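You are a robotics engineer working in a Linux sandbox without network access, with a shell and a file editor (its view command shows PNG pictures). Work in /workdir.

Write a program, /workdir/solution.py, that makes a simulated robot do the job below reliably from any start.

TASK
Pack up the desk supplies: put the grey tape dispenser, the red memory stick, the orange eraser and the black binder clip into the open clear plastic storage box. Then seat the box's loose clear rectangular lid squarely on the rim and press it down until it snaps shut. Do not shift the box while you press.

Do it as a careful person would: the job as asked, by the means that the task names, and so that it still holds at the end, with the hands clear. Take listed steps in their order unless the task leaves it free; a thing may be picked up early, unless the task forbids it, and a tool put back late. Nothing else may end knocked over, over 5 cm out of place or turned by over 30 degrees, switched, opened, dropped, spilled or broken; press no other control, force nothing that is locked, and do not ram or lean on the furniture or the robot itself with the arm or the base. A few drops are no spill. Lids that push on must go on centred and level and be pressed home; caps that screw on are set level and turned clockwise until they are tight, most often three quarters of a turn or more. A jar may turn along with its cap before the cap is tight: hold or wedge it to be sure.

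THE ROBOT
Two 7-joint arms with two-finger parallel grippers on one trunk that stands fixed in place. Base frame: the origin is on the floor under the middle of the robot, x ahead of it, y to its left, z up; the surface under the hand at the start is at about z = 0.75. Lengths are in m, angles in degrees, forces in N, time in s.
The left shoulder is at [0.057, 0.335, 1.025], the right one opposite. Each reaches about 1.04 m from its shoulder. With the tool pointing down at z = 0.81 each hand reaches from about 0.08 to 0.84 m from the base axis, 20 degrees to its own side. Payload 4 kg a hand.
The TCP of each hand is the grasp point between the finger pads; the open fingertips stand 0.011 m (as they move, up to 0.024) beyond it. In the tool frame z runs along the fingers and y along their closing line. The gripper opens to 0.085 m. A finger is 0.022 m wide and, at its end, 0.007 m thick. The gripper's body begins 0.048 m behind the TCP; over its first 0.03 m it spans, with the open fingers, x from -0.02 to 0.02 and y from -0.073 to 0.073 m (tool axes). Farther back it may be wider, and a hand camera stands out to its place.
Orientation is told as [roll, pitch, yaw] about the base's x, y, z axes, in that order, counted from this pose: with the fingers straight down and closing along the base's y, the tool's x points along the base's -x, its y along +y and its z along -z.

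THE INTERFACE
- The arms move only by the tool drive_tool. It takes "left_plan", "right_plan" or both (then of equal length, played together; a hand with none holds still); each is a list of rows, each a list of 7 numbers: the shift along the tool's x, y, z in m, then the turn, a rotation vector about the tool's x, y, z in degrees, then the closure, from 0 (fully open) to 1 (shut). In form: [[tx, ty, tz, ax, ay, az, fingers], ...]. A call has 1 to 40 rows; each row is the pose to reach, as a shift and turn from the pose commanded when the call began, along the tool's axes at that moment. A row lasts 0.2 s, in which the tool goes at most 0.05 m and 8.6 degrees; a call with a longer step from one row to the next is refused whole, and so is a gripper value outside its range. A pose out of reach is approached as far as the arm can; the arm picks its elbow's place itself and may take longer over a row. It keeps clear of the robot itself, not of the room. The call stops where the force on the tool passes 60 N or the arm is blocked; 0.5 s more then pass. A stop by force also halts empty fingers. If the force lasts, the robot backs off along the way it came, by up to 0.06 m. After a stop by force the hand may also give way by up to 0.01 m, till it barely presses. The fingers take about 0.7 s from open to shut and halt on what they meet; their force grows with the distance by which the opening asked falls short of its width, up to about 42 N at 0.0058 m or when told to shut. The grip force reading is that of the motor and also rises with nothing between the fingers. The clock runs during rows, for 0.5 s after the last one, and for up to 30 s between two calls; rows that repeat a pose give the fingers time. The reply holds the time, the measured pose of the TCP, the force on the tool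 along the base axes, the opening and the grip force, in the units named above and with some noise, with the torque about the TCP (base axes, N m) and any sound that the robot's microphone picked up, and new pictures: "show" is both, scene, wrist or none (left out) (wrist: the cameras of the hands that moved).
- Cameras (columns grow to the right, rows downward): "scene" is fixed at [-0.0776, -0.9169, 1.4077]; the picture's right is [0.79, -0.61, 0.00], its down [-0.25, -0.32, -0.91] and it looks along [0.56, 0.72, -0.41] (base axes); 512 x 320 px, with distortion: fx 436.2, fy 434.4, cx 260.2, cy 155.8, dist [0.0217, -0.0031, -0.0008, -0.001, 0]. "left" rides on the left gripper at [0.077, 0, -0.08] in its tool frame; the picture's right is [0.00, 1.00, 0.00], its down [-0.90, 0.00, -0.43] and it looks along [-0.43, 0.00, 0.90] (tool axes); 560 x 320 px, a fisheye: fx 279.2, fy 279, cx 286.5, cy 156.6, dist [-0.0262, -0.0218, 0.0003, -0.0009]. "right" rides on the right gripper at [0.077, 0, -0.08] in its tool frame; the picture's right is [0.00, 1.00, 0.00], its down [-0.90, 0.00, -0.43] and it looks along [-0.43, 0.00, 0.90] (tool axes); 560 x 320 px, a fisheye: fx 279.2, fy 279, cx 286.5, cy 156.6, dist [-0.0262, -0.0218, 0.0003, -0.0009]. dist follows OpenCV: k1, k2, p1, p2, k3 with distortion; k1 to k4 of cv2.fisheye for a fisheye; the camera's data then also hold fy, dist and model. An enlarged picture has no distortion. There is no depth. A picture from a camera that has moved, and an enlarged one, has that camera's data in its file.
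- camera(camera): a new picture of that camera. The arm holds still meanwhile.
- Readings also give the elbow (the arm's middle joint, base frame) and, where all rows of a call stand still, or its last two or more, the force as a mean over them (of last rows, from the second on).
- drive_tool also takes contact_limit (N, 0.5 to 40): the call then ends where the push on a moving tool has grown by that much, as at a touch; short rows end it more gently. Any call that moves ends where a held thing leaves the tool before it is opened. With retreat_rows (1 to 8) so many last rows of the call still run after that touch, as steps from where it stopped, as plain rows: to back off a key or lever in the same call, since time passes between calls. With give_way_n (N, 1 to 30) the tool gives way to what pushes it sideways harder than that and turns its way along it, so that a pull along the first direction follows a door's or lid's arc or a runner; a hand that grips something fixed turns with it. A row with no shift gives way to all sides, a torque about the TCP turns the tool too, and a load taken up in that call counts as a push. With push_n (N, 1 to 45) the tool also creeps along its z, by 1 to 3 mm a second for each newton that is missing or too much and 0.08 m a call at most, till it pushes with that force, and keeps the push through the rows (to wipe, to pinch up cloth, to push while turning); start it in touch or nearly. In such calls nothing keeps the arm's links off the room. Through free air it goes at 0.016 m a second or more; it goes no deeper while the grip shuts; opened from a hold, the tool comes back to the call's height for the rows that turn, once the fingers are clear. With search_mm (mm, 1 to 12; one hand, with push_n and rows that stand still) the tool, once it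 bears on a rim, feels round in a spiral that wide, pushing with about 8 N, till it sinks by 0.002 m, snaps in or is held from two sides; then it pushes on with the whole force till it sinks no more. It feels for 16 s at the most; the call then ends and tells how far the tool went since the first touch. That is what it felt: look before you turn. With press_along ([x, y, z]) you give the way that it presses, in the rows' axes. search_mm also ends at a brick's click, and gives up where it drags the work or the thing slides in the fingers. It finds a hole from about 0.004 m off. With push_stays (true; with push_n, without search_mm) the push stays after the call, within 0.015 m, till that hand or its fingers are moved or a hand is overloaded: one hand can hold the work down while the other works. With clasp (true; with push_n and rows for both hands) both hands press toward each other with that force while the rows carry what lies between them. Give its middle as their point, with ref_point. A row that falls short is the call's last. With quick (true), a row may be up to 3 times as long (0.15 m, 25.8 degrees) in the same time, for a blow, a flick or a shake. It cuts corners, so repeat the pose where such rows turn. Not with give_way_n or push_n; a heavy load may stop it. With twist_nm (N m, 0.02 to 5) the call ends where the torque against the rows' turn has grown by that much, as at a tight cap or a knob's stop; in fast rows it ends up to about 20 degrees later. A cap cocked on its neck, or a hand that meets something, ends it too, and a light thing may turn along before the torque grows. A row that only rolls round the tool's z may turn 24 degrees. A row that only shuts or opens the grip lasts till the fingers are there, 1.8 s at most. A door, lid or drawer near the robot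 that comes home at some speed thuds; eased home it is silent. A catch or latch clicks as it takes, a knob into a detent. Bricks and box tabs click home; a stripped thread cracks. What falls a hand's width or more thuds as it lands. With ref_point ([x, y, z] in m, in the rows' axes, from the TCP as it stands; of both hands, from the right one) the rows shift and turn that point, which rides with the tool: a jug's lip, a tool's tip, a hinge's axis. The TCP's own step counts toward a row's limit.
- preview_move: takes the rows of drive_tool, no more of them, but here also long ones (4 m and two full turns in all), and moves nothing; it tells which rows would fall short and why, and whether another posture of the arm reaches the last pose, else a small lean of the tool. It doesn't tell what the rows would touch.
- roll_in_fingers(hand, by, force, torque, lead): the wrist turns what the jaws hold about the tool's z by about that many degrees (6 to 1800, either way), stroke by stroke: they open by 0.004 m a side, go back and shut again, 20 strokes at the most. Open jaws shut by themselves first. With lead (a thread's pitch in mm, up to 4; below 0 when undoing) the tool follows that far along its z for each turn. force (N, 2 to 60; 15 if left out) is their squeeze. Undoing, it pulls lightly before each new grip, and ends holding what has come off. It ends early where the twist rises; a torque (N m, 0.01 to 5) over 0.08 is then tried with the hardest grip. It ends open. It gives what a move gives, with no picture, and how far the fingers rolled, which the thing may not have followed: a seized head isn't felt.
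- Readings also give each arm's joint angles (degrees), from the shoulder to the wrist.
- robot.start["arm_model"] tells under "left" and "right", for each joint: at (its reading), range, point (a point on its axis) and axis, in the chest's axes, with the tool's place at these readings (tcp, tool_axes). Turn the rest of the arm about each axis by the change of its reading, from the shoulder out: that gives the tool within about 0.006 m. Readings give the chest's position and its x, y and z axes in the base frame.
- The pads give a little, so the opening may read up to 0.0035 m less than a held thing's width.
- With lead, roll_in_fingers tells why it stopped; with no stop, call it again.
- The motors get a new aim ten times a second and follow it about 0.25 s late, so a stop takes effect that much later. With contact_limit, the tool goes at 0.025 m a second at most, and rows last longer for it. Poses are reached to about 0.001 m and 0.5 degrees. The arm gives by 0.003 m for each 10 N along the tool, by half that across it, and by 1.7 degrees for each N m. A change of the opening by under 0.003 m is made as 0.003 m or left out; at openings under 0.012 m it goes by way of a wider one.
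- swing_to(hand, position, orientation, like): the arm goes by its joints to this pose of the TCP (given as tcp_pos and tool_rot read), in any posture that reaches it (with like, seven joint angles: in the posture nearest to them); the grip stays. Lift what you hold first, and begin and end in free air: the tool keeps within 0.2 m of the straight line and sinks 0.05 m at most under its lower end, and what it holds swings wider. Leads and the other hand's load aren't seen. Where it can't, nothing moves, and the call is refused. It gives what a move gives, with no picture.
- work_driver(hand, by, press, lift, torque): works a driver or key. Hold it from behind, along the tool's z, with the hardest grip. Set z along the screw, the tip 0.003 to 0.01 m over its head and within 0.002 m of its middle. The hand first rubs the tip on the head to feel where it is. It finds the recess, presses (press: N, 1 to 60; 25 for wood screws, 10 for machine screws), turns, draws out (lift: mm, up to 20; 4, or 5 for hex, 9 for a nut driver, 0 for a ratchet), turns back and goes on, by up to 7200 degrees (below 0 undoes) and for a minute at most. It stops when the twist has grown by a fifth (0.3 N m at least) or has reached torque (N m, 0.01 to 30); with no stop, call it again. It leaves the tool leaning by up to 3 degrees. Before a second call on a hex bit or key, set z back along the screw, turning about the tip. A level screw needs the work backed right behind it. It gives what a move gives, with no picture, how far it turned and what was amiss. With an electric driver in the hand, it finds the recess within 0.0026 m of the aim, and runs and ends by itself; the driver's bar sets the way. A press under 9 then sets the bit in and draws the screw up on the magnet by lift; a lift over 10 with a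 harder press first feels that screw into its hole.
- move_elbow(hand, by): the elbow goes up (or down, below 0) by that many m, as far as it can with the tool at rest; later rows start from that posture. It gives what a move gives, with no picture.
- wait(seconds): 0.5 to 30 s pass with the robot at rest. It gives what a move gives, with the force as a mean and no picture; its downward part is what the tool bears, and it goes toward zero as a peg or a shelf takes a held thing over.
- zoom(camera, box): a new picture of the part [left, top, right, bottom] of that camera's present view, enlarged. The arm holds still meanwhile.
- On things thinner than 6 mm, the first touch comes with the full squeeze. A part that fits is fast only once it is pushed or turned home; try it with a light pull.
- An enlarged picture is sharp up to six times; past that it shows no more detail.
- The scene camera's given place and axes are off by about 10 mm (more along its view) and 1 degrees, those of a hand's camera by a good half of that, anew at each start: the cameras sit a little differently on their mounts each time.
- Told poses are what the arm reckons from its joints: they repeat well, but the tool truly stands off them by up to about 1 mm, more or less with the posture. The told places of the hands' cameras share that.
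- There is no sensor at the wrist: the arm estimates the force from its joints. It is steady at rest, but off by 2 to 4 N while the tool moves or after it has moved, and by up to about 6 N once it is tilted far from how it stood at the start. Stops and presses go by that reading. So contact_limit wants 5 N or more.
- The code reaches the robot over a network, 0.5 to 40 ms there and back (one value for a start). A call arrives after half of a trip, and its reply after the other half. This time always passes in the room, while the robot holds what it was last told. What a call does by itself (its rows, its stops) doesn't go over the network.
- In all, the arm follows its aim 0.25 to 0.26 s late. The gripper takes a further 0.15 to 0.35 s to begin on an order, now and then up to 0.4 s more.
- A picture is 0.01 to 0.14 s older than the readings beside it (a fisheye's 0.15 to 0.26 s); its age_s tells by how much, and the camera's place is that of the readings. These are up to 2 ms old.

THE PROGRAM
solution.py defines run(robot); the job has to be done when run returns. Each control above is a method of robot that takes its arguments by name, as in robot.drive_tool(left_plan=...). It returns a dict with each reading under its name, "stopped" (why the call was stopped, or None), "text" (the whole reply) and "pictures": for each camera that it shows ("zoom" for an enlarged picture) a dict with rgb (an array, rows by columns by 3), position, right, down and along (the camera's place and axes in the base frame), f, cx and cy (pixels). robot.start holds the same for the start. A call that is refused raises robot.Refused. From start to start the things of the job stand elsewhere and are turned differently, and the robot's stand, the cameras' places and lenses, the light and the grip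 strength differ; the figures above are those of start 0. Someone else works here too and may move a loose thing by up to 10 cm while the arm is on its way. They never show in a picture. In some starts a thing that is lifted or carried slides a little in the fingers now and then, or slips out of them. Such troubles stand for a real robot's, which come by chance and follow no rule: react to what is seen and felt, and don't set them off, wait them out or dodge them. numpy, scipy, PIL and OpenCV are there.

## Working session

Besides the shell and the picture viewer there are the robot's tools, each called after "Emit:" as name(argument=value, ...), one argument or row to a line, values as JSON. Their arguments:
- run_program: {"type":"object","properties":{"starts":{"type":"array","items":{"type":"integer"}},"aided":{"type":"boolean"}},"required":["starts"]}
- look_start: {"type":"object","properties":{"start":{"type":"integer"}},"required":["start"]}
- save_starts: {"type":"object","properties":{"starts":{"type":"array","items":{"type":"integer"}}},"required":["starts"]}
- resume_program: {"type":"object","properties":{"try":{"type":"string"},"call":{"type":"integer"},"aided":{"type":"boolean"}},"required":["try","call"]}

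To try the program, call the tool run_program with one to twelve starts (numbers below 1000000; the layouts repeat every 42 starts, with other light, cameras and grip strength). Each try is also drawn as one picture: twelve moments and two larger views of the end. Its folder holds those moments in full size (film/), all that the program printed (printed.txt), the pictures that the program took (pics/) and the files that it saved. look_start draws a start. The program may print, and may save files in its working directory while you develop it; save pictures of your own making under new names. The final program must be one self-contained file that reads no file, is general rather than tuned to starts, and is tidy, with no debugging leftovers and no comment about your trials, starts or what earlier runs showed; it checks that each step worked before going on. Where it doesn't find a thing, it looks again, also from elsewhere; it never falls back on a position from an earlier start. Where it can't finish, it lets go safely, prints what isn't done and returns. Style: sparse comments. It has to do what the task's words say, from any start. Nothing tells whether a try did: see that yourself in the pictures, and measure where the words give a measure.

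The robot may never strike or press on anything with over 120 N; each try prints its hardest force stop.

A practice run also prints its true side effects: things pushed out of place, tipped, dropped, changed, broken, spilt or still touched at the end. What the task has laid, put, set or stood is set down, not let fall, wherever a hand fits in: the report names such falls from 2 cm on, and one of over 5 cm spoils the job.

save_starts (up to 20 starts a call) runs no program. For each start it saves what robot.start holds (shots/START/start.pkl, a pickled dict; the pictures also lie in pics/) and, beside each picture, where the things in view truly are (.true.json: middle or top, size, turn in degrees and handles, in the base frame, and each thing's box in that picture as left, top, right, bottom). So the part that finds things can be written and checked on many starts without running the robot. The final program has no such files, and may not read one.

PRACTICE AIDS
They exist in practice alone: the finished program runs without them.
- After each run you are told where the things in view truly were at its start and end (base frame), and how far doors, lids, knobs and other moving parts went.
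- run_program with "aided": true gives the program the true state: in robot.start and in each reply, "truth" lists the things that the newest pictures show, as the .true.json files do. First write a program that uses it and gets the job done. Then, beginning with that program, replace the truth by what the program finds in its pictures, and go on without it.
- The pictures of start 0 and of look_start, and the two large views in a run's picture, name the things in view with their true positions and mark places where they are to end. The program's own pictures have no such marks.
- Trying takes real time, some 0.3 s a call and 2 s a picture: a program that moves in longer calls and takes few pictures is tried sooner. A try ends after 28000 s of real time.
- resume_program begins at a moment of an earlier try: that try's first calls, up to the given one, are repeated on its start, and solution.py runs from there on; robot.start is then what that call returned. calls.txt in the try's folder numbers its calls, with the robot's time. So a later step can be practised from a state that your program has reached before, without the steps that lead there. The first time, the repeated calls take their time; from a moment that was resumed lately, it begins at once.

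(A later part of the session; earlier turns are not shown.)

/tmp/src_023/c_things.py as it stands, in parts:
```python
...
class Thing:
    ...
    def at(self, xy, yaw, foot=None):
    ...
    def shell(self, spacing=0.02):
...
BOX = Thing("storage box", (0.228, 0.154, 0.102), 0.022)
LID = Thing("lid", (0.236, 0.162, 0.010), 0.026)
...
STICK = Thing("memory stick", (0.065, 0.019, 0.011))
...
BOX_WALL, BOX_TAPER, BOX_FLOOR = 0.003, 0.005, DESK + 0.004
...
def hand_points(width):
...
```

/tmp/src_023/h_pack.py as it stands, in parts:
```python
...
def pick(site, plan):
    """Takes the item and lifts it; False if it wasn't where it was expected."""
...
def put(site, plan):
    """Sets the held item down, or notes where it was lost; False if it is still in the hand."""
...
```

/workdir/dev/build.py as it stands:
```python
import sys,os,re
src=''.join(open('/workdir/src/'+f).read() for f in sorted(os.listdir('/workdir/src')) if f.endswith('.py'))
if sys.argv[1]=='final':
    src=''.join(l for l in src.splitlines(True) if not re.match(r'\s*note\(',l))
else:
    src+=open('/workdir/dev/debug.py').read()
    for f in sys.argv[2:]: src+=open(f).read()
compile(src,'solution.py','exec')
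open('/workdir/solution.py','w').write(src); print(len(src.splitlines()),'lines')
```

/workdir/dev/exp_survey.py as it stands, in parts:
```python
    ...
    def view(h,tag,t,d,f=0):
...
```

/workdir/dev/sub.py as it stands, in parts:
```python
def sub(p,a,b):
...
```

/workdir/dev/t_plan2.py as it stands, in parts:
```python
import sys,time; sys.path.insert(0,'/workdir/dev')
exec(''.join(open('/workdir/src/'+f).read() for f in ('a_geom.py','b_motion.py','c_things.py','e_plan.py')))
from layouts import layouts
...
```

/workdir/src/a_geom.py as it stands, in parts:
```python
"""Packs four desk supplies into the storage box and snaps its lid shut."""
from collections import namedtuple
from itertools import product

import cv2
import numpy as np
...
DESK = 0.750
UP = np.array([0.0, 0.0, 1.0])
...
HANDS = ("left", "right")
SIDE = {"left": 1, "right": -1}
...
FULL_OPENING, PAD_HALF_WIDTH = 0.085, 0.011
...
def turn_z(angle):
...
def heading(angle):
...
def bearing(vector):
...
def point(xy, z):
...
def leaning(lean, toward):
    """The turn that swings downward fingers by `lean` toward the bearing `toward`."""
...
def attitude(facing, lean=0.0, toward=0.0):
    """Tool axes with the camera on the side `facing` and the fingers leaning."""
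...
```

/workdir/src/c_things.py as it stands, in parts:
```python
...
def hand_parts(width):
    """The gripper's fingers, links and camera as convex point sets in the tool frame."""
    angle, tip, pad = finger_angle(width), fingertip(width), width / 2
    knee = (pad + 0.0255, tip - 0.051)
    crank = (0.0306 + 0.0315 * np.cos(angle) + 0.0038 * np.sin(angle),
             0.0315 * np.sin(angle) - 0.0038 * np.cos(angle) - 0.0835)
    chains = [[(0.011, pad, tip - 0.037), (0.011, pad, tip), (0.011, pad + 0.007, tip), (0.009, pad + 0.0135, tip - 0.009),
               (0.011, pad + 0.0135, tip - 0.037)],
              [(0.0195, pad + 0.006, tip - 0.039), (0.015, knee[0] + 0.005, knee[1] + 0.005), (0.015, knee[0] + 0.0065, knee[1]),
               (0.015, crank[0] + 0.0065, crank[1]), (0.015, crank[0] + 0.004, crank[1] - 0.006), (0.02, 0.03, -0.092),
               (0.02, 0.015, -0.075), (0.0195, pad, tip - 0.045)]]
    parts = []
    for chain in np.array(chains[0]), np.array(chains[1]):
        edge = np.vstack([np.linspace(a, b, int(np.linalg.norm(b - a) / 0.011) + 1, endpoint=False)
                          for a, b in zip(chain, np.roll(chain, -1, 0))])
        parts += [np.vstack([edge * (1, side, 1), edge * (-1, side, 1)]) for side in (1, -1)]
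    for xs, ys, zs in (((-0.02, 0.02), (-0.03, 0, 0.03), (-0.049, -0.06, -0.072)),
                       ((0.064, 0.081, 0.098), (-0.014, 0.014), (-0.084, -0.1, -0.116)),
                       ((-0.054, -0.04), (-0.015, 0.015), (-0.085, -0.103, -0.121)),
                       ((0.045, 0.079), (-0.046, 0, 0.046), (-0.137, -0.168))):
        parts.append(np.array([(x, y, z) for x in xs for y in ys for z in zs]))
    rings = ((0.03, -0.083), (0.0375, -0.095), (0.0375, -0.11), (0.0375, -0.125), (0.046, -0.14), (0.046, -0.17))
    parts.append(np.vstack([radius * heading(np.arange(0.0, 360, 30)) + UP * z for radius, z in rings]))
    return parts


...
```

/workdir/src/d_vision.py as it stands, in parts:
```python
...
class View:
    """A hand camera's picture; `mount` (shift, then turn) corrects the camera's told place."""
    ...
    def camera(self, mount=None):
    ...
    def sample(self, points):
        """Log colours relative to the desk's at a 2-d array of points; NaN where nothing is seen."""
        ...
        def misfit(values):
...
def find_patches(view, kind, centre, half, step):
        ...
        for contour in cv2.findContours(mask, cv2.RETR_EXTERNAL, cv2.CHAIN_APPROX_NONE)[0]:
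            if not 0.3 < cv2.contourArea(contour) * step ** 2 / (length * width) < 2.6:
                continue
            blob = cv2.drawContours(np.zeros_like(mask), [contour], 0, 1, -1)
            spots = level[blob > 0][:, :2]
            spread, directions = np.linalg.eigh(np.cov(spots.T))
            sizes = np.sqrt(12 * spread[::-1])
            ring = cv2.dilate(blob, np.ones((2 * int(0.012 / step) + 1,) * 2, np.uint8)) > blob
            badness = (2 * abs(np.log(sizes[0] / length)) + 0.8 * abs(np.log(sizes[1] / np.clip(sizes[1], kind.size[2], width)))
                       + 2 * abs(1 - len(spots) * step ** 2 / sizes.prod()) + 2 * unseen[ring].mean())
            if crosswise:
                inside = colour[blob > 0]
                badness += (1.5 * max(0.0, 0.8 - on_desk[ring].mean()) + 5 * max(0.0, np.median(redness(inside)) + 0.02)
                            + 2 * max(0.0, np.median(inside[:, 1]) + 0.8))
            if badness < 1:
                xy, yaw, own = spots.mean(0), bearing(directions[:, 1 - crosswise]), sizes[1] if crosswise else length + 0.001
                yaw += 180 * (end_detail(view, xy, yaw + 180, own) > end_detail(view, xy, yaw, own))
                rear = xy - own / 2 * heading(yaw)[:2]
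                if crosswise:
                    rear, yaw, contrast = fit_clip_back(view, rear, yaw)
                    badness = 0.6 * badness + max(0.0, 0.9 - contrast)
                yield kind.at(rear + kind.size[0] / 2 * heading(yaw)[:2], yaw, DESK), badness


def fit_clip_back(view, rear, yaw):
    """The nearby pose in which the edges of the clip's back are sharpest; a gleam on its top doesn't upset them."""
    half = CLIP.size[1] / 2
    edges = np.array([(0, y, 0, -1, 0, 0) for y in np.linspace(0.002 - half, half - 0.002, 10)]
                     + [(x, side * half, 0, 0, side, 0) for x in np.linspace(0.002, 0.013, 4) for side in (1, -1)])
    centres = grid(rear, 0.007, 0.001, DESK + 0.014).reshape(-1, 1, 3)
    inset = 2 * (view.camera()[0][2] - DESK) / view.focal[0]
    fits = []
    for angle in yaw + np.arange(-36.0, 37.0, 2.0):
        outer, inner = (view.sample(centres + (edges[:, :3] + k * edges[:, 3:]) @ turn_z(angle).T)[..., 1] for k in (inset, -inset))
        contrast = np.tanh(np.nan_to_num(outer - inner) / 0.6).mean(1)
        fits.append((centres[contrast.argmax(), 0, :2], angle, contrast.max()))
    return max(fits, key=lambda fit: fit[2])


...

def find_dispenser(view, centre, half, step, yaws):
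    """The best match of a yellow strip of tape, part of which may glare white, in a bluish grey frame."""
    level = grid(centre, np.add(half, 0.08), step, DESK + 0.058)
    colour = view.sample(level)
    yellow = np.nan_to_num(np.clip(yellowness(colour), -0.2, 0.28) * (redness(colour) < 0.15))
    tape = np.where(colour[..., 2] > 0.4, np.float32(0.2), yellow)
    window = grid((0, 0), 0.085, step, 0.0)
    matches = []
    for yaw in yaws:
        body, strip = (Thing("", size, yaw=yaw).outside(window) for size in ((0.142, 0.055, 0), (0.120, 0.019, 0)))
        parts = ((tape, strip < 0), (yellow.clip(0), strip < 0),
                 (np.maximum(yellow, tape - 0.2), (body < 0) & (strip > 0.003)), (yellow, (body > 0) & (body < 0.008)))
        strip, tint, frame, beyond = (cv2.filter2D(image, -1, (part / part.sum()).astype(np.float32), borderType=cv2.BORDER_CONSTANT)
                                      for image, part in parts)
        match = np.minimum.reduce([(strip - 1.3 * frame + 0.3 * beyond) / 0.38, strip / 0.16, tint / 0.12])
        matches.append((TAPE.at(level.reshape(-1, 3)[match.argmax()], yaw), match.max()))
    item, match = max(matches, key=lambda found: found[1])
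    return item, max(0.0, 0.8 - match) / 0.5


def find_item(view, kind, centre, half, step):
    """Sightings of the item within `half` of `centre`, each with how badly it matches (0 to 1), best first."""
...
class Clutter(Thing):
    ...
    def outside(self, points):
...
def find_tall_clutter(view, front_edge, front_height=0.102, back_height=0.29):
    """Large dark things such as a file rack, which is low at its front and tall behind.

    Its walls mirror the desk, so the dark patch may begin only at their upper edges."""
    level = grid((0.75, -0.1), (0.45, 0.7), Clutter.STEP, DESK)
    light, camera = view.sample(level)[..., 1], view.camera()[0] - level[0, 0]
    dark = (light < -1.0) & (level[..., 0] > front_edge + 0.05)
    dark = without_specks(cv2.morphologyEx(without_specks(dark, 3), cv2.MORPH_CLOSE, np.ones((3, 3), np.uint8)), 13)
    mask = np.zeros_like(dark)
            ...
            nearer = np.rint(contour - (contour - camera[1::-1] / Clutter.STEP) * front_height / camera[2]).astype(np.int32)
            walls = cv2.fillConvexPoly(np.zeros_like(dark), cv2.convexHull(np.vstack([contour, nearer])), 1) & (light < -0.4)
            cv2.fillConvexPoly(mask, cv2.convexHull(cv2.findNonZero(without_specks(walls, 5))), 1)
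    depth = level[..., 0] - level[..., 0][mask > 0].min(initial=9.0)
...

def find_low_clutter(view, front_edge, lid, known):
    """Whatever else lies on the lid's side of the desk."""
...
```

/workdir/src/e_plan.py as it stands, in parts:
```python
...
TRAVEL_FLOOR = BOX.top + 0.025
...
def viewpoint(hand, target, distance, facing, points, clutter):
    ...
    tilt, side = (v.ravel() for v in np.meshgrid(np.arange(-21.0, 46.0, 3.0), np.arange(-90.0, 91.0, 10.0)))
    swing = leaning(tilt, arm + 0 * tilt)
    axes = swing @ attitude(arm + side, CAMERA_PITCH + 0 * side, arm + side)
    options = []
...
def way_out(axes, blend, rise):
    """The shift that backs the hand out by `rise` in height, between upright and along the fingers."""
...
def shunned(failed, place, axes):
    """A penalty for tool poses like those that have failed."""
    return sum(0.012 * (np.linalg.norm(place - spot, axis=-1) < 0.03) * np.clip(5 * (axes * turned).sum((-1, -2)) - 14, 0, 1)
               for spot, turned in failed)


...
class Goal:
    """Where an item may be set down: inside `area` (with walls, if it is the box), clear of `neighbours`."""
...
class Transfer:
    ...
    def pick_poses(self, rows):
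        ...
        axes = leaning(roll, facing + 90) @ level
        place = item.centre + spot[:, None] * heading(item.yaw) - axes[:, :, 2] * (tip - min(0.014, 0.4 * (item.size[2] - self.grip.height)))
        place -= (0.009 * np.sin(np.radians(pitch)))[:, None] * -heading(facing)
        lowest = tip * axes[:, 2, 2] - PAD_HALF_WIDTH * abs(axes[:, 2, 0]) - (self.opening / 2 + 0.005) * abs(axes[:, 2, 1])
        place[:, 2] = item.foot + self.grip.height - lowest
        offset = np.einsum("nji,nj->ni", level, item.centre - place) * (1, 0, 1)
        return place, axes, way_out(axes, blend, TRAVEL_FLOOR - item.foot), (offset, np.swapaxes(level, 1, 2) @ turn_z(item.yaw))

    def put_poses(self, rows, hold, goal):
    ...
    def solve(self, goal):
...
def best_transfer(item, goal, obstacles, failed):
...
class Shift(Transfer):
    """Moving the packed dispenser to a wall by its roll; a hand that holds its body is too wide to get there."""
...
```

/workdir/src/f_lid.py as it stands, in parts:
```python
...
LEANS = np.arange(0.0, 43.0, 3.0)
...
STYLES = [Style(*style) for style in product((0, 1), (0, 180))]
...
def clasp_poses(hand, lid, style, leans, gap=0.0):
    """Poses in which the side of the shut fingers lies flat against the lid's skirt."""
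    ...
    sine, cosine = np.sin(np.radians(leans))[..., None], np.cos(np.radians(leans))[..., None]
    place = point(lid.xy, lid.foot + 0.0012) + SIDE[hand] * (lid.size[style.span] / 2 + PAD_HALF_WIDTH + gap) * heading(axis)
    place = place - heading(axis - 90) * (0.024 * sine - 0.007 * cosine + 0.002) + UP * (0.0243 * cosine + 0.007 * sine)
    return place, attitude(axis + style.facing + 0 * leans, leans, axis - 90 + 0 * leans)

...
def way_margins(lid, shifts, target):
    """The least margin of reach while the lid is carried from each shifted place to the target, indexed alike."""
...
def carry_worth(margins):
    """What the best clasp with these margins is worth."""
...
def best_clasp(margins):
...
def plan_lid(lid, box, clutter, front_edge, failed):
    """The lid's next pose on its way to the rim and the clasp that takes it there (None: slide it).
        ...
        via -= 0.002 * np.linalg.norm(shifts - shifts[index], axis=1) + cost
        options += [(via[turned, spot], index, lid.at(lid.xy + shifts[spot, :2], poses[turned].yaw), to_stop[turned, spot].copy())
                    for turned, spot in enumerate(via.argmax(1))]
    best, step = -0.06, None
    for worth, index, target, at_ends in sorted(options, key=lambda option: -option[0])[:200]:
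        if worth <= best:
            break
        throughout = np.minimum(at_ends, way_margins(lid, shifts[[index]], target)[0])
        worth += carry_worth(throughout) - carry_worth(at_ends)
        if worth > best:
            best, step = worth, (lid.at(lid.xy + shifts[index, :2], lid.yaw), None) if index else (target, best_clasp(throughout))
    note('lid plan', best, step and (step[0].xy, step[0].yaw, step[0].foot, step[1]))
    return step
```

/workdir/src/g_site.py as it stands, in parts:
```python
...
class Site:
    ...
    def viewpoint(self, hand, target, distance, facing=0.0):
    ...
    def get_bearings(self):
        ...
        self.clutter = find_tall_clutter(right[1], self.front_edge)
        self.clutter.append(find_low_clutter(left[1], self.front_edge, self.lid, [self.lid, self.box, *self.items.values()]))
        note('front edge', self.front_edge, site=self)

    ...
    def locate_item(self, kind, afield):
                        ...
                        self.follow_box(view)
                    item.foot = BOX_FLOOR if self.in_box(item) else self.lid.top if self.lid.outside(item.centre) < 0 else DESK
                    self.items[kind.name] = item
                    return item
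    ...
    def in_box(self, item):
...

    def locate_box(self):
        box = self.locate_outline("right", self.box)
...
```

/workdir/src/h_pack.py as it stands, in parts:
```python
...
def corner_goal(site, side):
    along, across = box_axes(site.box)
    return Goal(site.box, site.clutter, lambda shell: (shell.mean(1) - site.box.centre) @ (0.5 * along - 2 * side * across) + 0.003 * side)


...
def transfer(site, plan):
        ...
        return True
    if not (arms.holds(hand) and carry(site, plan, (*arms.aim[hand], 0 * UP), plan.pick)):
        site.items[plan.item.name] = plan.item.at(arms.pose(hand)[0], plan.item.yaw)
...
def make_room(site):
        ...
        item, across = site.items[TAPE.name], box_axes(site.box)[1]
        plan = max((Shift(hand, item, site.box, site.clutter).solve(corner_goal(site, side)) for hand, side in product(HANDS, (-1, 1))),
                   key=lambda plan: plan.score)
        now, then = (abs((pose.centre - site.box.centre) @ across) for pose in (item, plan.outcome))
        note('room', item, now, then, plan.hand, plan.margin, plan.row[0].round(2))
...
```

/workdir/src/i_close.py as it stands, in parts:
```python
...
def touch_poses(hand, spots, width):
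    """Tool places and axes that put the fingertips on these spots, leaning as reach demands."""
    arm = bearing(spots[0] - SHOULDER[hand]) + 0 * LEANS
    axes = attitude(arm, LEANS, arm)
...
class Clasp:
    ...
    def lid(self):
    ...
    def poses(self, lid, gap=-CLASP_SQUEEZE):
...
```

```bash
cd /workdir; cp -r src src_bak039; PYTHONPATH=dev python - <<'E'
from sub import sub
sub('c_things.py','''              [(0.0195, pad + 0.006, tip - 0.039), (0.015, knee[0] + 0.005, knee[1] + 0.005), (0.015, knee[0] + 0.0065, knee[1]),
               (0.015, crank[0] + 0.0065, crank[1]), (0.015, crank[0] + 0.004, crank[1] - 0.006), (0.02, 0.03, -0.092),
               (0.02, 0.015, -0.075), (0.0195, pad, tip - 0.045)]]
''','''              [(0.0195, pad + 0.006, tip - 0.039), (0.015, knee[0] + 0.005, knee[1] + 0.005),
               (0.015, knee[0] + 0.0065, knee[1]), (0.015, crank[0] + 0.0065, crank[1]),
               (0.015, crank[0] + 0.004, crank[1] - 0.006), (0.02, 0.03, -0.092), (0.02, 0.015, -0.075),
               (0.0195, pad, tip - 0.045)]]
''')
sub('c_things.py','''    for chain in np.array(chains[0]), np.array(chains[1]):''','''    for chain in map(np.array, chains):''')
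sub('d_vision.py','''            badness = (2 * abs(np.log(sizes[0] / length)) + 0.8 * abs(np.log(sizes[1] / np.clip(sizes[1], kind.size[2], width)))
''','''            misfit = abs(np.log(sizes / (length, np.clip(sizes[1], kind.size[2], width))))
            badness = (2 * misfit[0] + 0.8 * misfit[1]
''')
sub('d_vision.py','''            badness = (2 * misfit[0] + 0.8 * misfit[1]
                       + 2 * abs(1 - len(spots) * step ** 2 / sizes.prod()) + 2 * unseen[ring].mean())
''','''            filled = len(spots) * step ** 2 / sizes.prod()
            badness = 2 * misfit[0] + 0.8 * misfit[1] + 2 * abs(1 - filled) + 2 * unseen[ring].mean()
''')
sub('d_vision.py','''                xy, yaw, own = spots.mean(0), bearing(directions[:, 1 - crosswise]), sizes[1] if crosswise else length + 0.001
''','''                xy, yaw = spots.mean(0), bearing(directions[:, 1 - crosswise])
                own = sizes[1] if crosswise else length + 0.001
''')
sub('d_vision.py','''        outer, inner = (view.sample(centres + (edges[:, :3] + k * edges[:, 3:]) @ turn_z(angle).T)[..., 1] for k in (inset, -inset))
''','''        outer, inner = (view.sample(centres + (edges[:, :3] + k * edges[:, 3:]) @ turn_z(angle).T)[..., 1]
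                        for k in (inset, -inset))
''')
sub('d_vision.py','''        strip, tint, frame, beyond = (cv2.filter2D(image, -1, (part / part.sum()).astype(np.float32), borderType=cv2.BORDER_CONSTANT)
                                      for image, part in parts)
''','''        strip, tint, frame, beyond = (mean_under(part, image) for image, part in parts)
''')
sub('d_vision.py','''def find_dispenser(''','''def mean_under(window, image):
    return cv2.filter2D(image, -1, (window / window.sum()).astype(np.float32), borderType=cv2.BORDER_CONSTANT)


def find_dispenser(''')
sub('d_vision.py','''            walls = cv2.fillConvexPoly(np.zeros_like(dark), cv2.convexHull(np.vstack([contour, nearer])), 1) & (light < -0.4)
''','''            hull = cv2.convexHull(np.vstack([contour, nearer]))
            walls = cv2.fillConvexPoly(np.zeros_like(dark), hull, 1) & (light < -0.4)
''')
sub('e_plan.py','''    return sum(0.012 * (np.linalg.norm(place - spot, axis=-1) < 0.03) * np.clip(5 * (axes * turned).sum((-1, -2)) - 14, 0, 1)
               for spot, turned in failed)
''','''    return sum(0.012 * (np.linalg.norm(place - spot, axis=-1) < 0.03)
               * np.clip(5 * (axes * turned).sum((-1, -2)) - 14, 0, 1) for spot, turned in failed)
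''')
sub('e_plan.py','''        place = item.centre + spot[:, None] * heading(item.yaw) - axes[:, :, 2] * (tip - min(0.014, 0.4 * (item.size[2] - self.grip.height)))
        place -= (0.009 * np.sin(np.radians(pitch)))[:, None] * -heading(facing)
''','''        bite = min(0.014, 0.4 * (item.size[2] - self.grip.height))
        place = item.centre + spot[:, None] * heading(item.yaw) - axes[:, :, 2] * (tip - bite)
        place += 0.009 * np.sin(np.radians(pitch))[:, None] * heading(facing)
''')
sub('e_plan.py','''        return place, axes, way_out(axes, blend, TRAVEL_FLOOR - item.foot), (offset, np.swapaxes(level, 1, 2) @ turn_z(item.yaw))
''','''        hold = offset, np.swapaxes(level, 1, 2) @ turn_z(item.yaw)
        return place, axes, way_out(axes, blend, TRAVEL_FLOOR - item.foot), hold
''')
sub('e_plan.py','''leaning(tilt, arm + 0 * tilt)''','''leaning(tilt, arm)''')
sub('e_plan.py','''CAMERA_PITCH + 0 * side''','''CAMERA_PITCH''')
sub('f_lid.py','''    place = point(lid.xy, lid.foot + 0.0012) + SIDE[hand] * (lid.size[style.span] / 2 + PAD_HALF_WIDTH + gap) * heading(axis)
''','''    out = SIDE[hand] * (lid.size[style.span] / 2 + PAD_HALF_WIDTH + gap)
    place = point(lid.xy, lid.foot + 0.0012) + out * heading(axis)
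''')
sub('f_lid.py','''attitude(axis + style.facing + 0 * leans, leans, axis - 90 + 0 * leans)''','''attitude(axis + style.facing, leans, axis - 90)''')
sub('f_lid.py','''        options += [(via[turned, spot], index, lid.at(lid.xy + shifts[spot, :2], poses[turned].yaw), to_stop[turned, spot].copy())
                    for turned, spot in enumerate(via.argmax(1))]
''','''        for turned, spot in enumerate(via.argmax(1)):
            stop = lid.at(lid.xy + shifts[spot, :2], poses[turned].yaw)
            options.append((via[turned, spot], index, stop, to_stop[turned, spot].copy()))
''')
sub('f_lid.py','''    for worth, index, target, at_ends in sorted(options, key=lambda option: -option[0])[:200]:
        if worth <= best:
            break
        throughout = np.minimum(at_ends, way_margins(lid, shifts[[index]], target)[0])
        worth += carry_worth(throughout) - carry_worth(at_ends)
        if worth > best:
            best, step = worth, (lid.at(lid.xy + shifts[index, :2], lid.yaw), None) if index else (target, best_clasp(throughout))
''','''    for score, index, target, at_ends in sorted(options, key=lambda option: -option[0])[:200]:
        if score <= best:
            break
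        throughout = np.minimum(at_ends, way_margins(lid, shifts[[index]], target)[0])
        score += carry_worth(throughout) - carry_worth(at_ends)
        if score > best:
            best = score
            step = (lid.at(lid.xy + shifts[index, :2], lid.yaw), None) if index else (target, best_clasp(throughout))
''')
sub('g_site.py','''        self.clutter.append(find_low_clutter(left[1], self.front_edge, self.lid, [self.lid, self.box, *self.items.values()]))
''','''        known = [self.lid, self.box, *self.items.values()]
        self.clutter.append(find_low_clutter(left[1], self.front_edge, self.lid, known))
''')
sub('g_site.py','''                    item.foot = BOX_FLOOR if self.in_box(item) else self.lid.top if self.lid.outside(item.centre) < 0 else DESK
''','''                    item.foot = self.level_under(item)
''')
sub('g_site.py','''    def locate_box(self):''','''    def level_under(self, item):
        if self.in_box(item):
            return BOX_FLOOR
        return self.lid.top if self.lid.outside(item.centre) < 0 else DESK

    def locate_box(self):''')
sub('h_pack.py','''    return Goal(site.box, site.clutter, lambda shell: (shell.mean(1) - site.box.centre) @ (0.5 * along - 2 * side * across) + 0.003 * side)
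''','''    away = 0.5 * along - 2 * side * across
    return Goal(site.box, site.clutter, lambda shell: (shell.mean(1) - site.box.centre) @ away + 0.003 * side)
''')
sub('h_pack.py','''        plan = max((Shift(hand, item, site.box, site.clutter).solve(corner_goal(site, side)) for hand, side in product(HANDS, (-1, 1))),
                   key=lambda plan: plan.score)
''','''        options = [Shift(hand, item, site.box, site.clutter).solve(corner_goal(site, side))
                   for hand, side in product(HANDS, (-1, 1))]
        plan = max(options, key=lambda option: option.score)
''')
sub('h_pack.py','''(*arms.aim[hand], 0 * UP)''','''(*arms.aim[hand], np.zeros(3))''')
sub('i_close.py','''SHOULDER[hand]) + 0 * LEANS''','''SHOULDER[hand])''')
sub('a_geom.py','''"""Packs four desk supplies into the storage box and snaps its lid shut."""
''','''"""Packs four desk supplies into the storage box and snaps its lid shut.

Everything is found with the hand cameras. Each supply is gripped, set down in the box and looked for there;
the lid is carried between both hands, squared on the rim by touch and pressed until the snap is heard."""
''')
E
python dev/build.py final; cp solution.py /tmp/new.py; awk 'length>124' solution.py | wc -l
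python - <<'E'
# equivalence of the tidied build with the previous one on saved pictures and plans
import sys,os,re,types,pickle,numpy as np
def load(d):
    src=''.join(open(f'/workdir/{d}/'+f).read() for f in sorted(os.listdir('/workdir/'+d)) if f.endswith('.py'))
    src=''.join(l for l in src.splitlines(True) if not re.match(r'\s*note\(',l))
    m=types.ModuleType(d); exec(src,m.__dict__); return m
A,B=load('src_bak039'),load('src')
P=pickle.load(open('/workdir/runs/039_start61/pics.pkl','rb'))
def probe(m):
    out=[]
    for p in P['pics'][:14]:
        v=m.View(p['pic'],P['mounts'][p['hand']])
        for k in m.ITEMS:
            for it,b in m.find_item(v,k,v.camera()[0],(0.3,0.42),0.002): out+= [*it.xy,it.yaw,b]
    v=m.View(P['pics'][7]['pic'],P['mounts']['right']); cl=m.find_tall_clutter(v,P['front_edge']); out+=[c.distance.sum() for c in cl]
    box=m.BOX.at((0.8,-0.07),130); lid=m.LID.at((0.72,0.25),20)
    pl=m.best_transfer(m.STICK.at((0.56,0.3),-133),m.Goal(box,cl,lambda s:0.0),[box]+cl,[(np.array([0.56,0.3,0.76]),m.DOWN_POSE)])
    out+=[pl.score,*pl.pick[0],*pl.put[0]]
    t,c=m.plan_lid(lid,box,cl,0.48,[]); out+=[*t.xy,t.yaw]+([] if c is None else list(c[1].values()))
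    out+=list(np.ravel(m.touch_poses('right',[np.array([0.8,-0.07,0.856])],0.0)[2]))
    out+=list(np.ravel(m.viewpoint('right',np.array([0.8,-0.07,0.856]),0.27,0,m.hand_points(0.085),cl)[1]))
    out+=list(np.ravel(m.clasp_poses('left',lid,m.STYLES[1],24.0)[1]))
    return np.array(out,float)
a,b=probe(A),probe(B); print(len(a),len(b),abs(a-b).max())
E
```

```text
1585 lines
0
209 209 0.0
```

Emit:
run_program(
  starts=[66,67],
)

```text
start 66: the program ran to its end; ended at 360 s after 164 calls; force stops 0; side effects: none; picture: runs/040_start66/film.png
truly, at the start (base frame, m): tape dispenser middle [0.657, -0.293, 0.786], turned -168.0 degrees; storage box middle [0.775, -0.09, 0.801], turned 172.0 degrees; memory stick middle [0.697, 0.226, 0.755], turned 77.0 degrees; eraser middle [0.538, -0.018, 0.756], turned 88.0 degrees; binder clip middle [0.554, 0.419, 0.758], turned 15.0 degrees
truly, at the end (base frame, m): tape dispenser middle [0.746, -0.123, 0.79], turned 172.0 degrees; storage box middle [0.775, -0.091, 0.801], turned 172.0 degrees; memory stick middle [0.785, -0.063, 0.759], turned 80.0 degrees; eraser middle [0.857, -0.078, 0.76], turned 76.0 degrees; binder clip middle [0.824, -0.068, 0.767], turned 18.0 degrees
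truly, parts that move: stapler arm turns from -22 (shut) to 0 (open) degrees: -22 at the start, -22 to -22 on the way, -22 at the end; clip box lid turns from 0 (shut) to 150 (open) degrees: -0 at the start, -0 to -0 on the way, -0 at the end; clear report folder cover flap turns from 0 (shut) to 180 (open) degrees: -0 at the start, -0 to -0 on the way, -0 at the end; left cable flap turns from 0 (shut) to 100 (open) degrees: -0 at the start, -0 to -0 on the way, -0 at the end
The box is packed and shut.

start 67: the program ran to its end; ended at 482 s after 215 calls; force stops 0; side effects: none; picture: runs/040_start67/film.png
truly, at the start (base frame, m): tape dispenser middle [0.612, -0.324, 0.786], turned -23.0 degrees; storage box middle [0.779, -0.031, 0.801], turned -22.0 degrees; memory stick middle [0.754, 0.156, 0.755], turned 90.0 degrees; eraser middle [0.574, -0.203, 0.756], turned 1.0 degrees; binder clip middle [0.568, 0.276, 0.758], turned 137.0 degrees
truly, at the end (base frame, m): tape dispenser middle [0.745, -0.055, 0.79], turned -22.0 degrees; storage box middle [0.78, -0.03, 0.801], turned -22.0 degrees; memory stick middle [0.781, 0.006, 0.759], turned -113.0 degrees; eraser middle [0.865, -0.031, 0.76], turned 72.0 degrees; binder clip middle [0.832, -0.017, 0.762], turned 158.0 degrees
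truly, parts that move: stapler arm turns from -22 (shut) to 0 (open) degrees: -22 at the start, -22 to -22 on the way, -22 at the end; clip box lid turns from 0 (shut) to 150 (open) degrees: -0 at the start, -0 to -0 on the way, -0 at the end; clear report folder cover flap turns from 0 (shut) to 180 (open) degrees: -0 at the start, -0 to -0 on the way, -0 at the end
The box is packed and shut.
```

View /workdir/runs/040_start67/film.png

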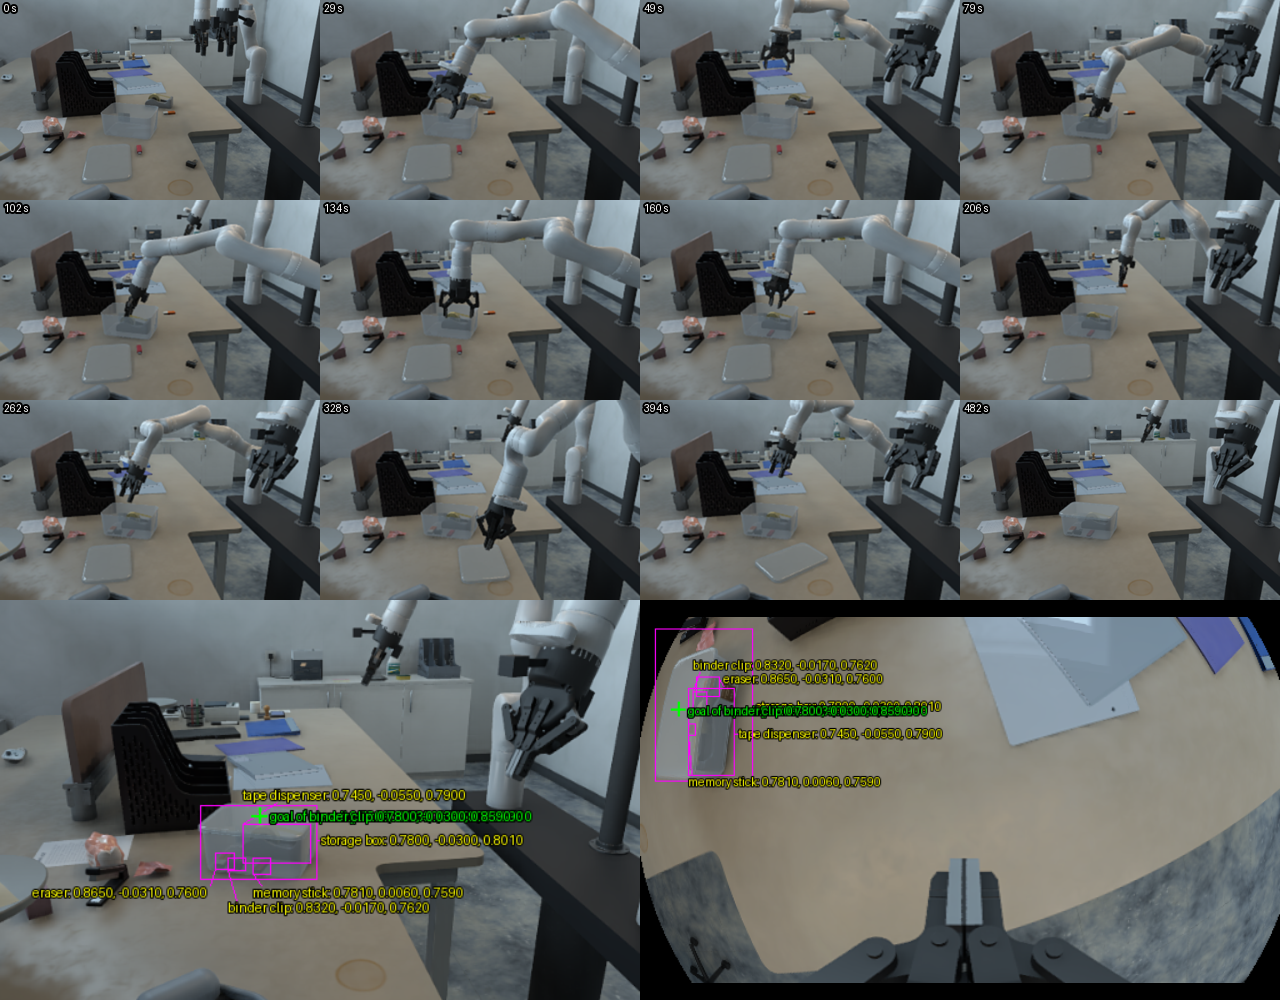

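```bash
cd /workdir; ls runs/040_start67 runs/040_start67/film; ls runs/040_start67/pics | head -5; sed -n '1,3p;200,215p' runs/040_start67/calls.txt | cut -c1-220
```

```text
runs/040_start67:
calls.txt
film
film.png
pics
printed.txt
solution.py

runs/040_start67/film:
00_0s.png
01_29s.png
02_49s.png
03_79s.png
04_102s.png
05_134s.png
06_160s.png
07_206s.png
08_262s.png
09_328s.png
10_394s.png
11_482s.png
000_left.json
000_left.png
000_right.json
000_right.png
000_scene.json
1 7.9 s swing_to
2 15.6 s swing_to
3 17.7 s drive_tool
200 447.1 s drive_tool
201 453.1 s drive_tool
202 454.6 s drive_tool
203 456.8 s drive_tool
204 458.3 s drive_tool
205 459.2 s drive_tool
206 463.1 s drive_tool
207 465.6 s drive_tool
208 466.8 s drive_tool
209 469.3 s drive_tool
210 470.2 s drive_tool
211 470.9 s drive_tool
212 475.2 s drive_tool
213 476.1 s drive_tool
214 477.0 s drive_tool
215 481.6 s drive_tool
```

Emit:
run_program(
  starts=[30,31,32,33,34,35,36,37,38,39,40,41],
)

```text
start 30: the program ran to its end; ended at 426 s after 203 calls; force stops 0; side effects: storage box was pushed out of place; picture: runs/041_start30/film.png
truly, at the start (base frame, m): tape dispenser middle [0.676, -0.45, 0.786], turned 118.0 degrees; storage box middle [0.669, -0.179, 0.801], turned 5.0 degrees; memory stick middle [0.615, 0.058, 0.755], turned -177.0 degrees; eraser middle [0.512, -0.415, 0.756], turned 114.0 degrees; binder clip middle [0.594, 0.227, 0.758], turned -99.0 degrees
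truly, at the end (base frame, m): tape dispenser middle [0.612, -0.125, 0.79], turned 155.0 degrees; storage box middle [0.65, -0.103, 0.801], turned -26.0 degrees; memory stick middle [0.633, -0.06, 0.759], turned -116.0 degrees; eraser middle [0.734, -0.113, 0.76], turned -132.0 degrees; binder clip middle [0.683, -0.084, 0.762], turned 155.0 degrees
truly, parts that move: stapler arm turns from -22 (shut) to 0 (open) degrees: -22 at the start, -22 to -22 on the way, -22 at the end; clip box lid turns from 0 (shut) to 150 (open) degrees: -0 at the start, -0 to -0 on the way, -0 at the end; clear report folder cover flap turns from 0 (shut) to 180 (open) degrees: -0 at the start, -0 to -0 on the way, -0 at the end; display book cover flap turns from 0 (shut) to 180 (open) degrees: -0 at the start, -0 to -0 on the way, -0 at the end; left cable flap turns from 0 (shut) to 100 (open) degrees: -0 at the start, -0 to -0 on the way, -0 at the end
The box is packed and shut.

start 31: the program ran to its end; ended at 444 s after 195 calls; force stops 0; side effects: none; picture: runs/041_start31/film.png
truly, at the start (base frame, m): tape dispenser middle [0.561, -0.399, 0.786], turned 123.0 degrees; storage box middle [0.701, -0.129, 0.801], turned -90.0 degrees; memory stick middle [0.699, 0.133, 0.755], turned 87.0 degrees; eraser middle [0.511, -0.133, 0.756], turned -82.0 degrees; binder clip middle [0.569, 0.155, 0.758], turned 101.0 degrees
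truly, at the end (base frame, m): tape dispenser middle [0.665, -0.155, 0.79], turned -91.0 degrees; storage box middle [0.701, -0.129, 0.801], turned -91.0 degrees; memory stick middle [0.737, -0.067, 0.759], turned -79.0 degrees; eraser middle [0.731, -0.147, 0.76], turned 178.0 degrees; binder clip middle [0.733, -0.106, 0.766], turned 45.0 degrees
truly, parts that move: stapler arm turns from -22 (shut) to 0 (open) degrees: -22 at the start, -22 to -22 on the way, -22 at the end; clip box lid turns from 0 (shut) to 150 (open) degrees: -0 at the start, -0 to -0 on the way, -0 at the end; clear report folder cover flap turns from 0 (shut) to 180 (open) degrees: -0 at the start, -0 to -0 on the way, -0 at the end; display book cover flap turns from 0 (shut) to 180 (open) degrees: -0 at the start, -0 to -0 on the way, -0 at the end
The box is packed and shut.

start 32: the program ran to its end; ended at 378 s after 169 calls; force stops 0; side effects: none; picture: runs/041_start32/film.png
truly, at the start (base frame, m): tape dispenser middle [0.729, -0.435, 0.786], turned 35.0 degrees; storage box middle [0.676, -0.025, 0.801], turned 81.0 degrees; memory stick middle [0.579, 0.19, 0.755], turned -171.0 degrees; eraser middle [0.591, -0.219, 0.756], turned -27.0 degrees; binder clip middle [0.584, 0.27, 0.758], turned 114.0 degrees
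truly, at the end (base frame, m): tape dispenser middle [0.615, -0.078, 0.79], turned -112.0 degrees; storage box middle [0.657, -0.07, 0.801], turned 69.0 degrees; memory stick middle [0.709, -0.016, 0.759], turned 150.0 degrees; eraser middle [0.695, -0.089, 0.76], turned 68.0 degrees; binder clip middle [0.695, -0.061, 0.771], turned 61.0 degrees
truly, parts that move: stapler arm turns from -22 (shut) to 0 (open) degrees: -22 at the start, -22 to -22 on the way, -22 at the end; clip box lid turns from 0 (shut) to 150 (open) degrees: -0 at the start, -0 to -0 on the way, -0 at the end; clear report folder cover flap turns from 0 (shut) to 180 (open) degrees: -0 at the start, -0 to -0 on the way, -0 at the end; display book cover flap turns from 0 (shut) to 180 (open) degrees: -0 at the start, -0 to -0 on the way, -0 at the end
The box is packed and shut.

start 33: the program ran to its end; ended at 462 s after 208 calls; force stops 0; side effects: none; picture: runs/041_start33/film.png
truly, at the start (base frame, m): tape dispenser middle [0.561, -0.374, 0.786], turned -32.0 degrees; storage box middle [0.695, -0.033, 0.801], turned -2.0 degrees; memory stick middle [0.616, 0.201, 0.755], turned -87.0 degrees; eraser middle [0.68, -0.162, 0.756], turned 66.0 degrees; binder clip middle [0.627, 0.348, 0.758], turned -111.0 degrees
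truly, at the end (base frame, m): tape dispenser middle [0.674, -0.069, 0.79], turned -3.0 degrees; storage box middle [0.696, -0.033, 0.801], turned -2.0 degrees; memory stick middle [0.77, -0.007, 0.759], turned -86.0 degrees; eraser middle [0.691, -0.01, 0.76], turned 178.0 degrees; binder clip middle [0.669, 0.0, 0.771], turned 2.0 degrees; clear report folder cover flap middle [0.643, -0.626, 0.754], turned to -0.0 degrees (shut 0.0, open 180.0); report folder middle [0.643, -0.627, 0.753], turned 90.0 degrees
truly, parts that move: clear report folder cover flap turns from 0 (shut) to 180 (open) degrees: -0 at the start, -0 to -0 on the way, -0 at the end; stapler arm turns from -22 (shut) to 0 (open) degrees: -22 at the start, -22 to -22 on the way, -22 at the end; clip box lid turns from 0 (shut) to 150 (open) degrees: -0 at the start, -0 to -0 on the way, -0 at the end; display book cover flap turns from 0 (shut) to 180 (open) degrees: -0 at the start, -0 to -0 on the way, -0 at the end; left cable flap turns from 0 (shut) to 100 (open) degrees: -0 at the start, -0 to -0 on the way, -0 at the end
The box is packed and shut.

start 34: the program ran to its end; ended at 396 s after 177 calls; force stops 0; side effects: none; picture: runs/041_start34/film.png
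truly, at the start (base frame, m): tape dispenser middle [0.64, -0.367, 0.786], turned 150.0 degrees; storage box middle [0.809, -0.074, 0.801], turned -4.0 degrees; memory stick middle [0.678, 0.145, 0.755], turned 117.0 degrees; eraser middle [0.559, -0.096, 0.756], turned 29.0 degrees; binder clip middle [0.573, 0.389, 0.758], turned 7.0 degrees
truly, at the end (base frame, m): tape dispenser middle [0.788, -0.107, 0.79], turned -3.0 degrees; storage box middle [0.81, -0.074, 0.801], turned -4.0 degrees; memory stick middle [0.81, -0.038, 0.759], turned 86.0 degrees; eraser middle [0.892, -0.05, 0.76], turned 93.0 degrees; binder clip middle [0.875, -0.056, 0.77], turned -46.0 degrees
truly, parts that move: stapler arm turns from -22 (shut) to 0 (open) degrees: -22 at the start, -22 to -22 on the way, -22 at the end; clip box lid turns from 0 (shut) to 150 (open) degrees: -0 at the start, -0 to -0 on the way, -0 at the end; clear report folder cover flap turns from 0 (shut) to 180 (open) degrees: -0 at the start, -0 to -0 on the way, -0 at the end; left cable flap turns from 0 (shut) to 100 (open) degrees: -0 at the start, -0 to -0 on the way, -0 at the end
The box is packed and shut.

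start 35: the program ran to its end; ended at 478 s after 202 calls; force stops 0; side effects: none; picture: runs/041_start35/film.png
truly, at the start (base frame, m): tape dispenser middle [0.716, -0.213, 0.786], turned -111.0 degrees; storage box middle [0.776, 0.007, 0.801], turned -172.0 degrees; memory stick middle [0.739, 0.211, 0.755], turned -102.0 degrees; eraser middle [0.621, 0.02, 0.756], turned 84.0 degrees; binder clip middle [0.581, 0.301, 0.758], turned -92.0 degrees
truly, at the end (base frame, m): tape dispenser middle [0.756, -0.033, 0.79], turned -172.0 degrees; storage box middle [0.777, 0.007, 0.801], turned -172.0 degrees; memory stick middle [0.85, 0.046, 0.759], turned 79.0 degrees; eraser middle [0.766, 0.043, 0.76], turned -177.0 degrees; binder clip middle [0.827, 0.046, 0.766], turned 174.0 degrees
truly, parts that move: stapler arm turns from -22 (shut) to 0 (open) degrees: -22 at the start, -22 to -22 on the way, -22 at the end; clip box lid turns from 0 (shut) to 150 (open) degrees: -0 at the start, -0 to -0 on the way, -0 at the end; clear report folder cover flap turns from 0 (shut) to 180 (open) degrees: -0 at the start, -0 to -0 on the way, -0 at the end
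The box is packed and shut.

start 36: the program ran to its end; ended at 352 s after 148 calls; force stops 0; side effects: none; picture: runs/041_start36/film.png
truly, at the start (base frame, m): tape dispenser middle [0.653, -0.429, 0.786], turned 116.0 degrees; storage box middle [0.585, -0.061, 0.801], turned -118.0 degrees; memory stick middle [0.578, 0.159, 0.755], turned 3.0 degrees; eraser middle [0.5, -0.265, 0.756], turned -148.0 degrees; binder clip middle [0.528, 0.366, 0.758], turned 21.0 degrees
truly, at the end (base frame, m): tape dispenser middle [0.54, -0.066, 0.79], turned -118.0 degrees; storage box middle [0.584, -0.06, 0.801], turned -118.0 degrees; memory stick middle [0.636, -0.01, 0.759], turned 145.0 degrees; eraser middle [0.614, -0.067, 0.76], turned -28.0 degrees; binder clip middle [0.591, -0.116, 0.762], turned 63.0 degrees
truly, parts that move: stapler arm turns from -22 (shut) to 0 (open) degrees: -22 at the start, -22 to -22 on the way, -22 at the end; clip box lid turns from 0 (shut) to 150 (open) degrees: -0 at the start, -0 to -0 on the way, -0 at the end; clear report folder cover flap turns from 0 (shut) to 180 (open) degrees: -0 at the start, -0 to -0 on the way, -0 at the end; left cable flap turns from 0 (shut) to 100 (open) degrees: -0 at the start, -0 to -0 on the way, -0 at the end
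The box is packed and shut.

start 37: the program ran to its end; ended at 378 s after 163 calls; force stops 0; side effects: none; picture: runs/041_start37/film.png
truly, at the start (base frame, m): tape dispenser middle [0.529, -0.268, 0.786], turned 76.0 degrees; storage box middle [0.762, 0.023, 0.801], turned 23.0 degrees; memory stick middle [0.533, 0.156, 0.755], turned -77.0 degrees; eraser middle [0.599, 0.042, 0.756], turned -81.0 degrees; binder clip middle [0.695, 0.391, 0.758], turned 92.0 degrees
truly, at the end (base frame, m): tape dispenser middle [0.755, -0.02, 0.79], turned -156.0 degrees; storage box middle [0.763, 0.023, 0.801], turned 23.0 degrees; memory stick middle [0.824, 0.075, 0.759], turned -64.0 degrees; eraser middle [0.741, 0.053, 0.76], turned 21.0 degrees; binder clip middle [0.795, 0.069, 0.766], turned 39.0 degrees; clear report folder cover flap middle [0.643, -0.626, 0.754], turned to -0.0 degrees (shut 0.0, open 180.0); report folder middle [0.643, -0.627, 0.753], turned 90.0 degrees
truly, parts that move: clear report folder cover flap turns from 0 (shut) to 180 (open) degrees: -0 at the start, -0 to -0 on the way, -0 at the end; stapler arm turns from -22 (shut) to 0 (open) degrees: -22 at the start, -22 to -22 on the way, -22 at the end; clip box lid turns from 0 (shut) to 150 (open) degrees: -0 at the start, -0 to -0 on the way, -0 at the end; left cable flap turns from 0 (shut) to 100 (open) degrees: -0 at the start, -0 to -0 on the way, -0 at the end
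The box is packed and shut.

start 38: the program ran to its end; ended at 410 s after 171 calls; force stops 0; side effects: none; picture: runs/041_start38/film.png
truly, at the start (base frame, m): tape dispenser middle [0.563, -0.372, 0.786], turned -85.0 degrees; storage box middle [0.799, -0.07, 0.801], turned 143.0 degrees; memory stick middle [0.53, 0.291, 0.755], turned -137.0 degrees; eraser middle [0.533, -0.19, 0.756], turned -20.0 degrees; binder clip middle [0.579, 0.179, 0.758], turned -54.0 degrees
truly, at the end (base frame, m): tape dispenser middle [0.762, -0.091, 0.79], turned -38.0 degrees; storage box middle [0.797, -0.07, 0.801], turned 143.0 degrees; memory stick middle [0.817, -0.051, 0.759], turned 51.0 degrees; eraser middle [0.875, -0.092, 0.76], turned 67.0 degrees; binder clip middle [0.857, -0.082, 0.768], turned 131.0 degrees
truly, parts that move: stapler arm turns from -22 (shut) to 0 (open) degrees: -22 at the start, -22 to -22 on the way, -22 at the end; clip box lid turns from 0 (shut) to 150 (open) degrees: -0 at the start, -0 to -0 on the way, -0 at the end; clear report folder cover flap turns from 0 (shut) to 180 (open) degrees: -0 at the start, -0 to -0 on the way, -0 at the end
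The box is packed and shut.

start 39: the program ran to its end; ended at 440 s after 201 calls; force stops 0; side effects: none; picture: runs/041_start39/film.png
truly, at the start (base frame, m): tape dispenser middle [0.556, -0.242, 0.786], turned 118.0 degrees; storage box middle [0.758, -0.05, 0.801], turned 113.0 degrees; memory stick middle [0.694, 0.293, 0.755], turned 83.0 degrees; eraser middle [0.501, -0.092, 0.756], turned 48.0 degrees; binder clip middle [0.526, 0.261, 0.758], turned 82.0 degrees
truly, at the end (base frame, m): tape dispenser middle [0.715, -0.05, 0.79], turned -67.0 degrees; storage box middle [0.756, -0.05, 0.801], turned 113.0 degrees; memory stick middle [0.81, -0.102, 0.759], turned 14.0 degrees; eraser middle [0.785, -0.018, 0.76], turned 110.0 degrees; binder clip middle [0.798, -0.071, 0.762], turned 95.0 degrees
truly, parts that move: stapler arm turns from -22 (shut) to 0 (open) degrees: -22 at the start, -22 to -22 on the way, -22 at the end; clip box lid turns from 0 (shut) to 150 (open) degrees: -0 at the start, -0 to -0 on the way, -0 at the end; clear report folder cover flap turns from 0 (shut) to 180 (open) degrees: -0 at the start, -0 to -0 on the way, -0 at the end; left cable flap turns from 0 (shut) to 100 (open) degrees: -0 at the start, -0 to -0 on the way, -0 at the end
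The box is packed and shut.

start 40: the program ran to its end; ended at 396 s after 176 calls; force stops 0; side effects: none; picture: runs/041_start40/film.png
truly, at the start (base frame, m): tape dispenser middle [0.59, -0.418, 0.786], turned 146.0 degrees; storage box middle [0.699, -0.197, 0.801], turned 76.0 degrees; memory stick middle [0.615, 0.313, 0.755], turned -167.0 degrees; eraser middle [0.549, -0.186, 0.756], turned 45.0 degrees; binder clip middle [0.606, 0.238, 0.758], turned -56.0 degrees
truly, at the end (base frame, m): tape dispenser middle [0.656, -0.213, 0.79], turned -103.0 degrees; storage box middle [0.697, -0.197, 0.801], turned 76.0 degrees; memory stick middle [0.745, -0.146, 0.759], turned 62.0 degrees; eraser middle [0.722, -0.226, 0.76], turned -13.0 degrees; binder clip middle [0.727, -0.164, 0.771], turned -115.0 degrees; box lid middle [0.697, -0.197, 0.851], turned -104.0 degrees
truly, parts that move: stapler arm turns from -22 (shut) to 0 (open) degrees: -22 at the start, -22 to -22 on the way, -22 at the end; clip box lid turns from 0 (shut) to 150 (open) degrees: -0 at the start, -0 to -0 on the way, -0 at the end; clear report folder cover flap turns from 0 (shut) to 180 (open) degrees: -0 at the start, -0 to -0 on the way, -0 at the end; display book cover flap turns from 0 (shut) to 180 (open) degrees: -0 at the start, -0 to -0 on the way, -0 at the end
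The box is packed and shut.

start 41: the program ran to its end; ended at 284 s after 130 calls; force stops 0; side effects: none; picture: runs/041_start41/film.png
truly, at the start (base frame, m): tape dispenser middle [0.664, -0.358, 0.786], turned 172.0 degrees; storage box middle [0.84, -0.111, 0.801], turned -138.0 degrees; memory stick middle [0.677, 0.106, 0.755], turned 163.0 degrees; eraser middle [0.614, -0.102, 0.756], turned 112.0 degrees; binder clip middle [0.718, 0.213, 0.758], turned 105.0 degrees
truly, at the end (base frame, m): tape dispenser middle [0.797, -0.099, 0.79], turned -139.0 degrees; storage box middle [0.84, -0.11, 0.801], turned -138.0 degrees; memory stick middle [0.909, -0.084, 0.759], turned 170.0 degrees; eraser middle [0.871, -0.122, 0.76], turned -48.0 degrees; binder clip middle [0.849, -0.148, 0.762], turned 44.0 degrees
truly, parts that move: stapler arm turns from -22 (shut) to 0 (open) degrees: -22 at the start, -22 to -22 on the way, -22 at the end; clip box lid turns from 0 (shut) to 150 (open) degrees: -0 at the start, -0 to -0 on the way, -0 at the end; clear report folder cover flap turns from 0 (shut) to 180 (open) degrees: -0 at the start, -0 to -0 on the way, -0 at the end
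Stopped: the lid can't be brought onto the box
Not done: close the box
```

```bash
cd /workdir; cp solution.py final_v1.py; python dev/build.py dev
```

```text
1666 lines
```

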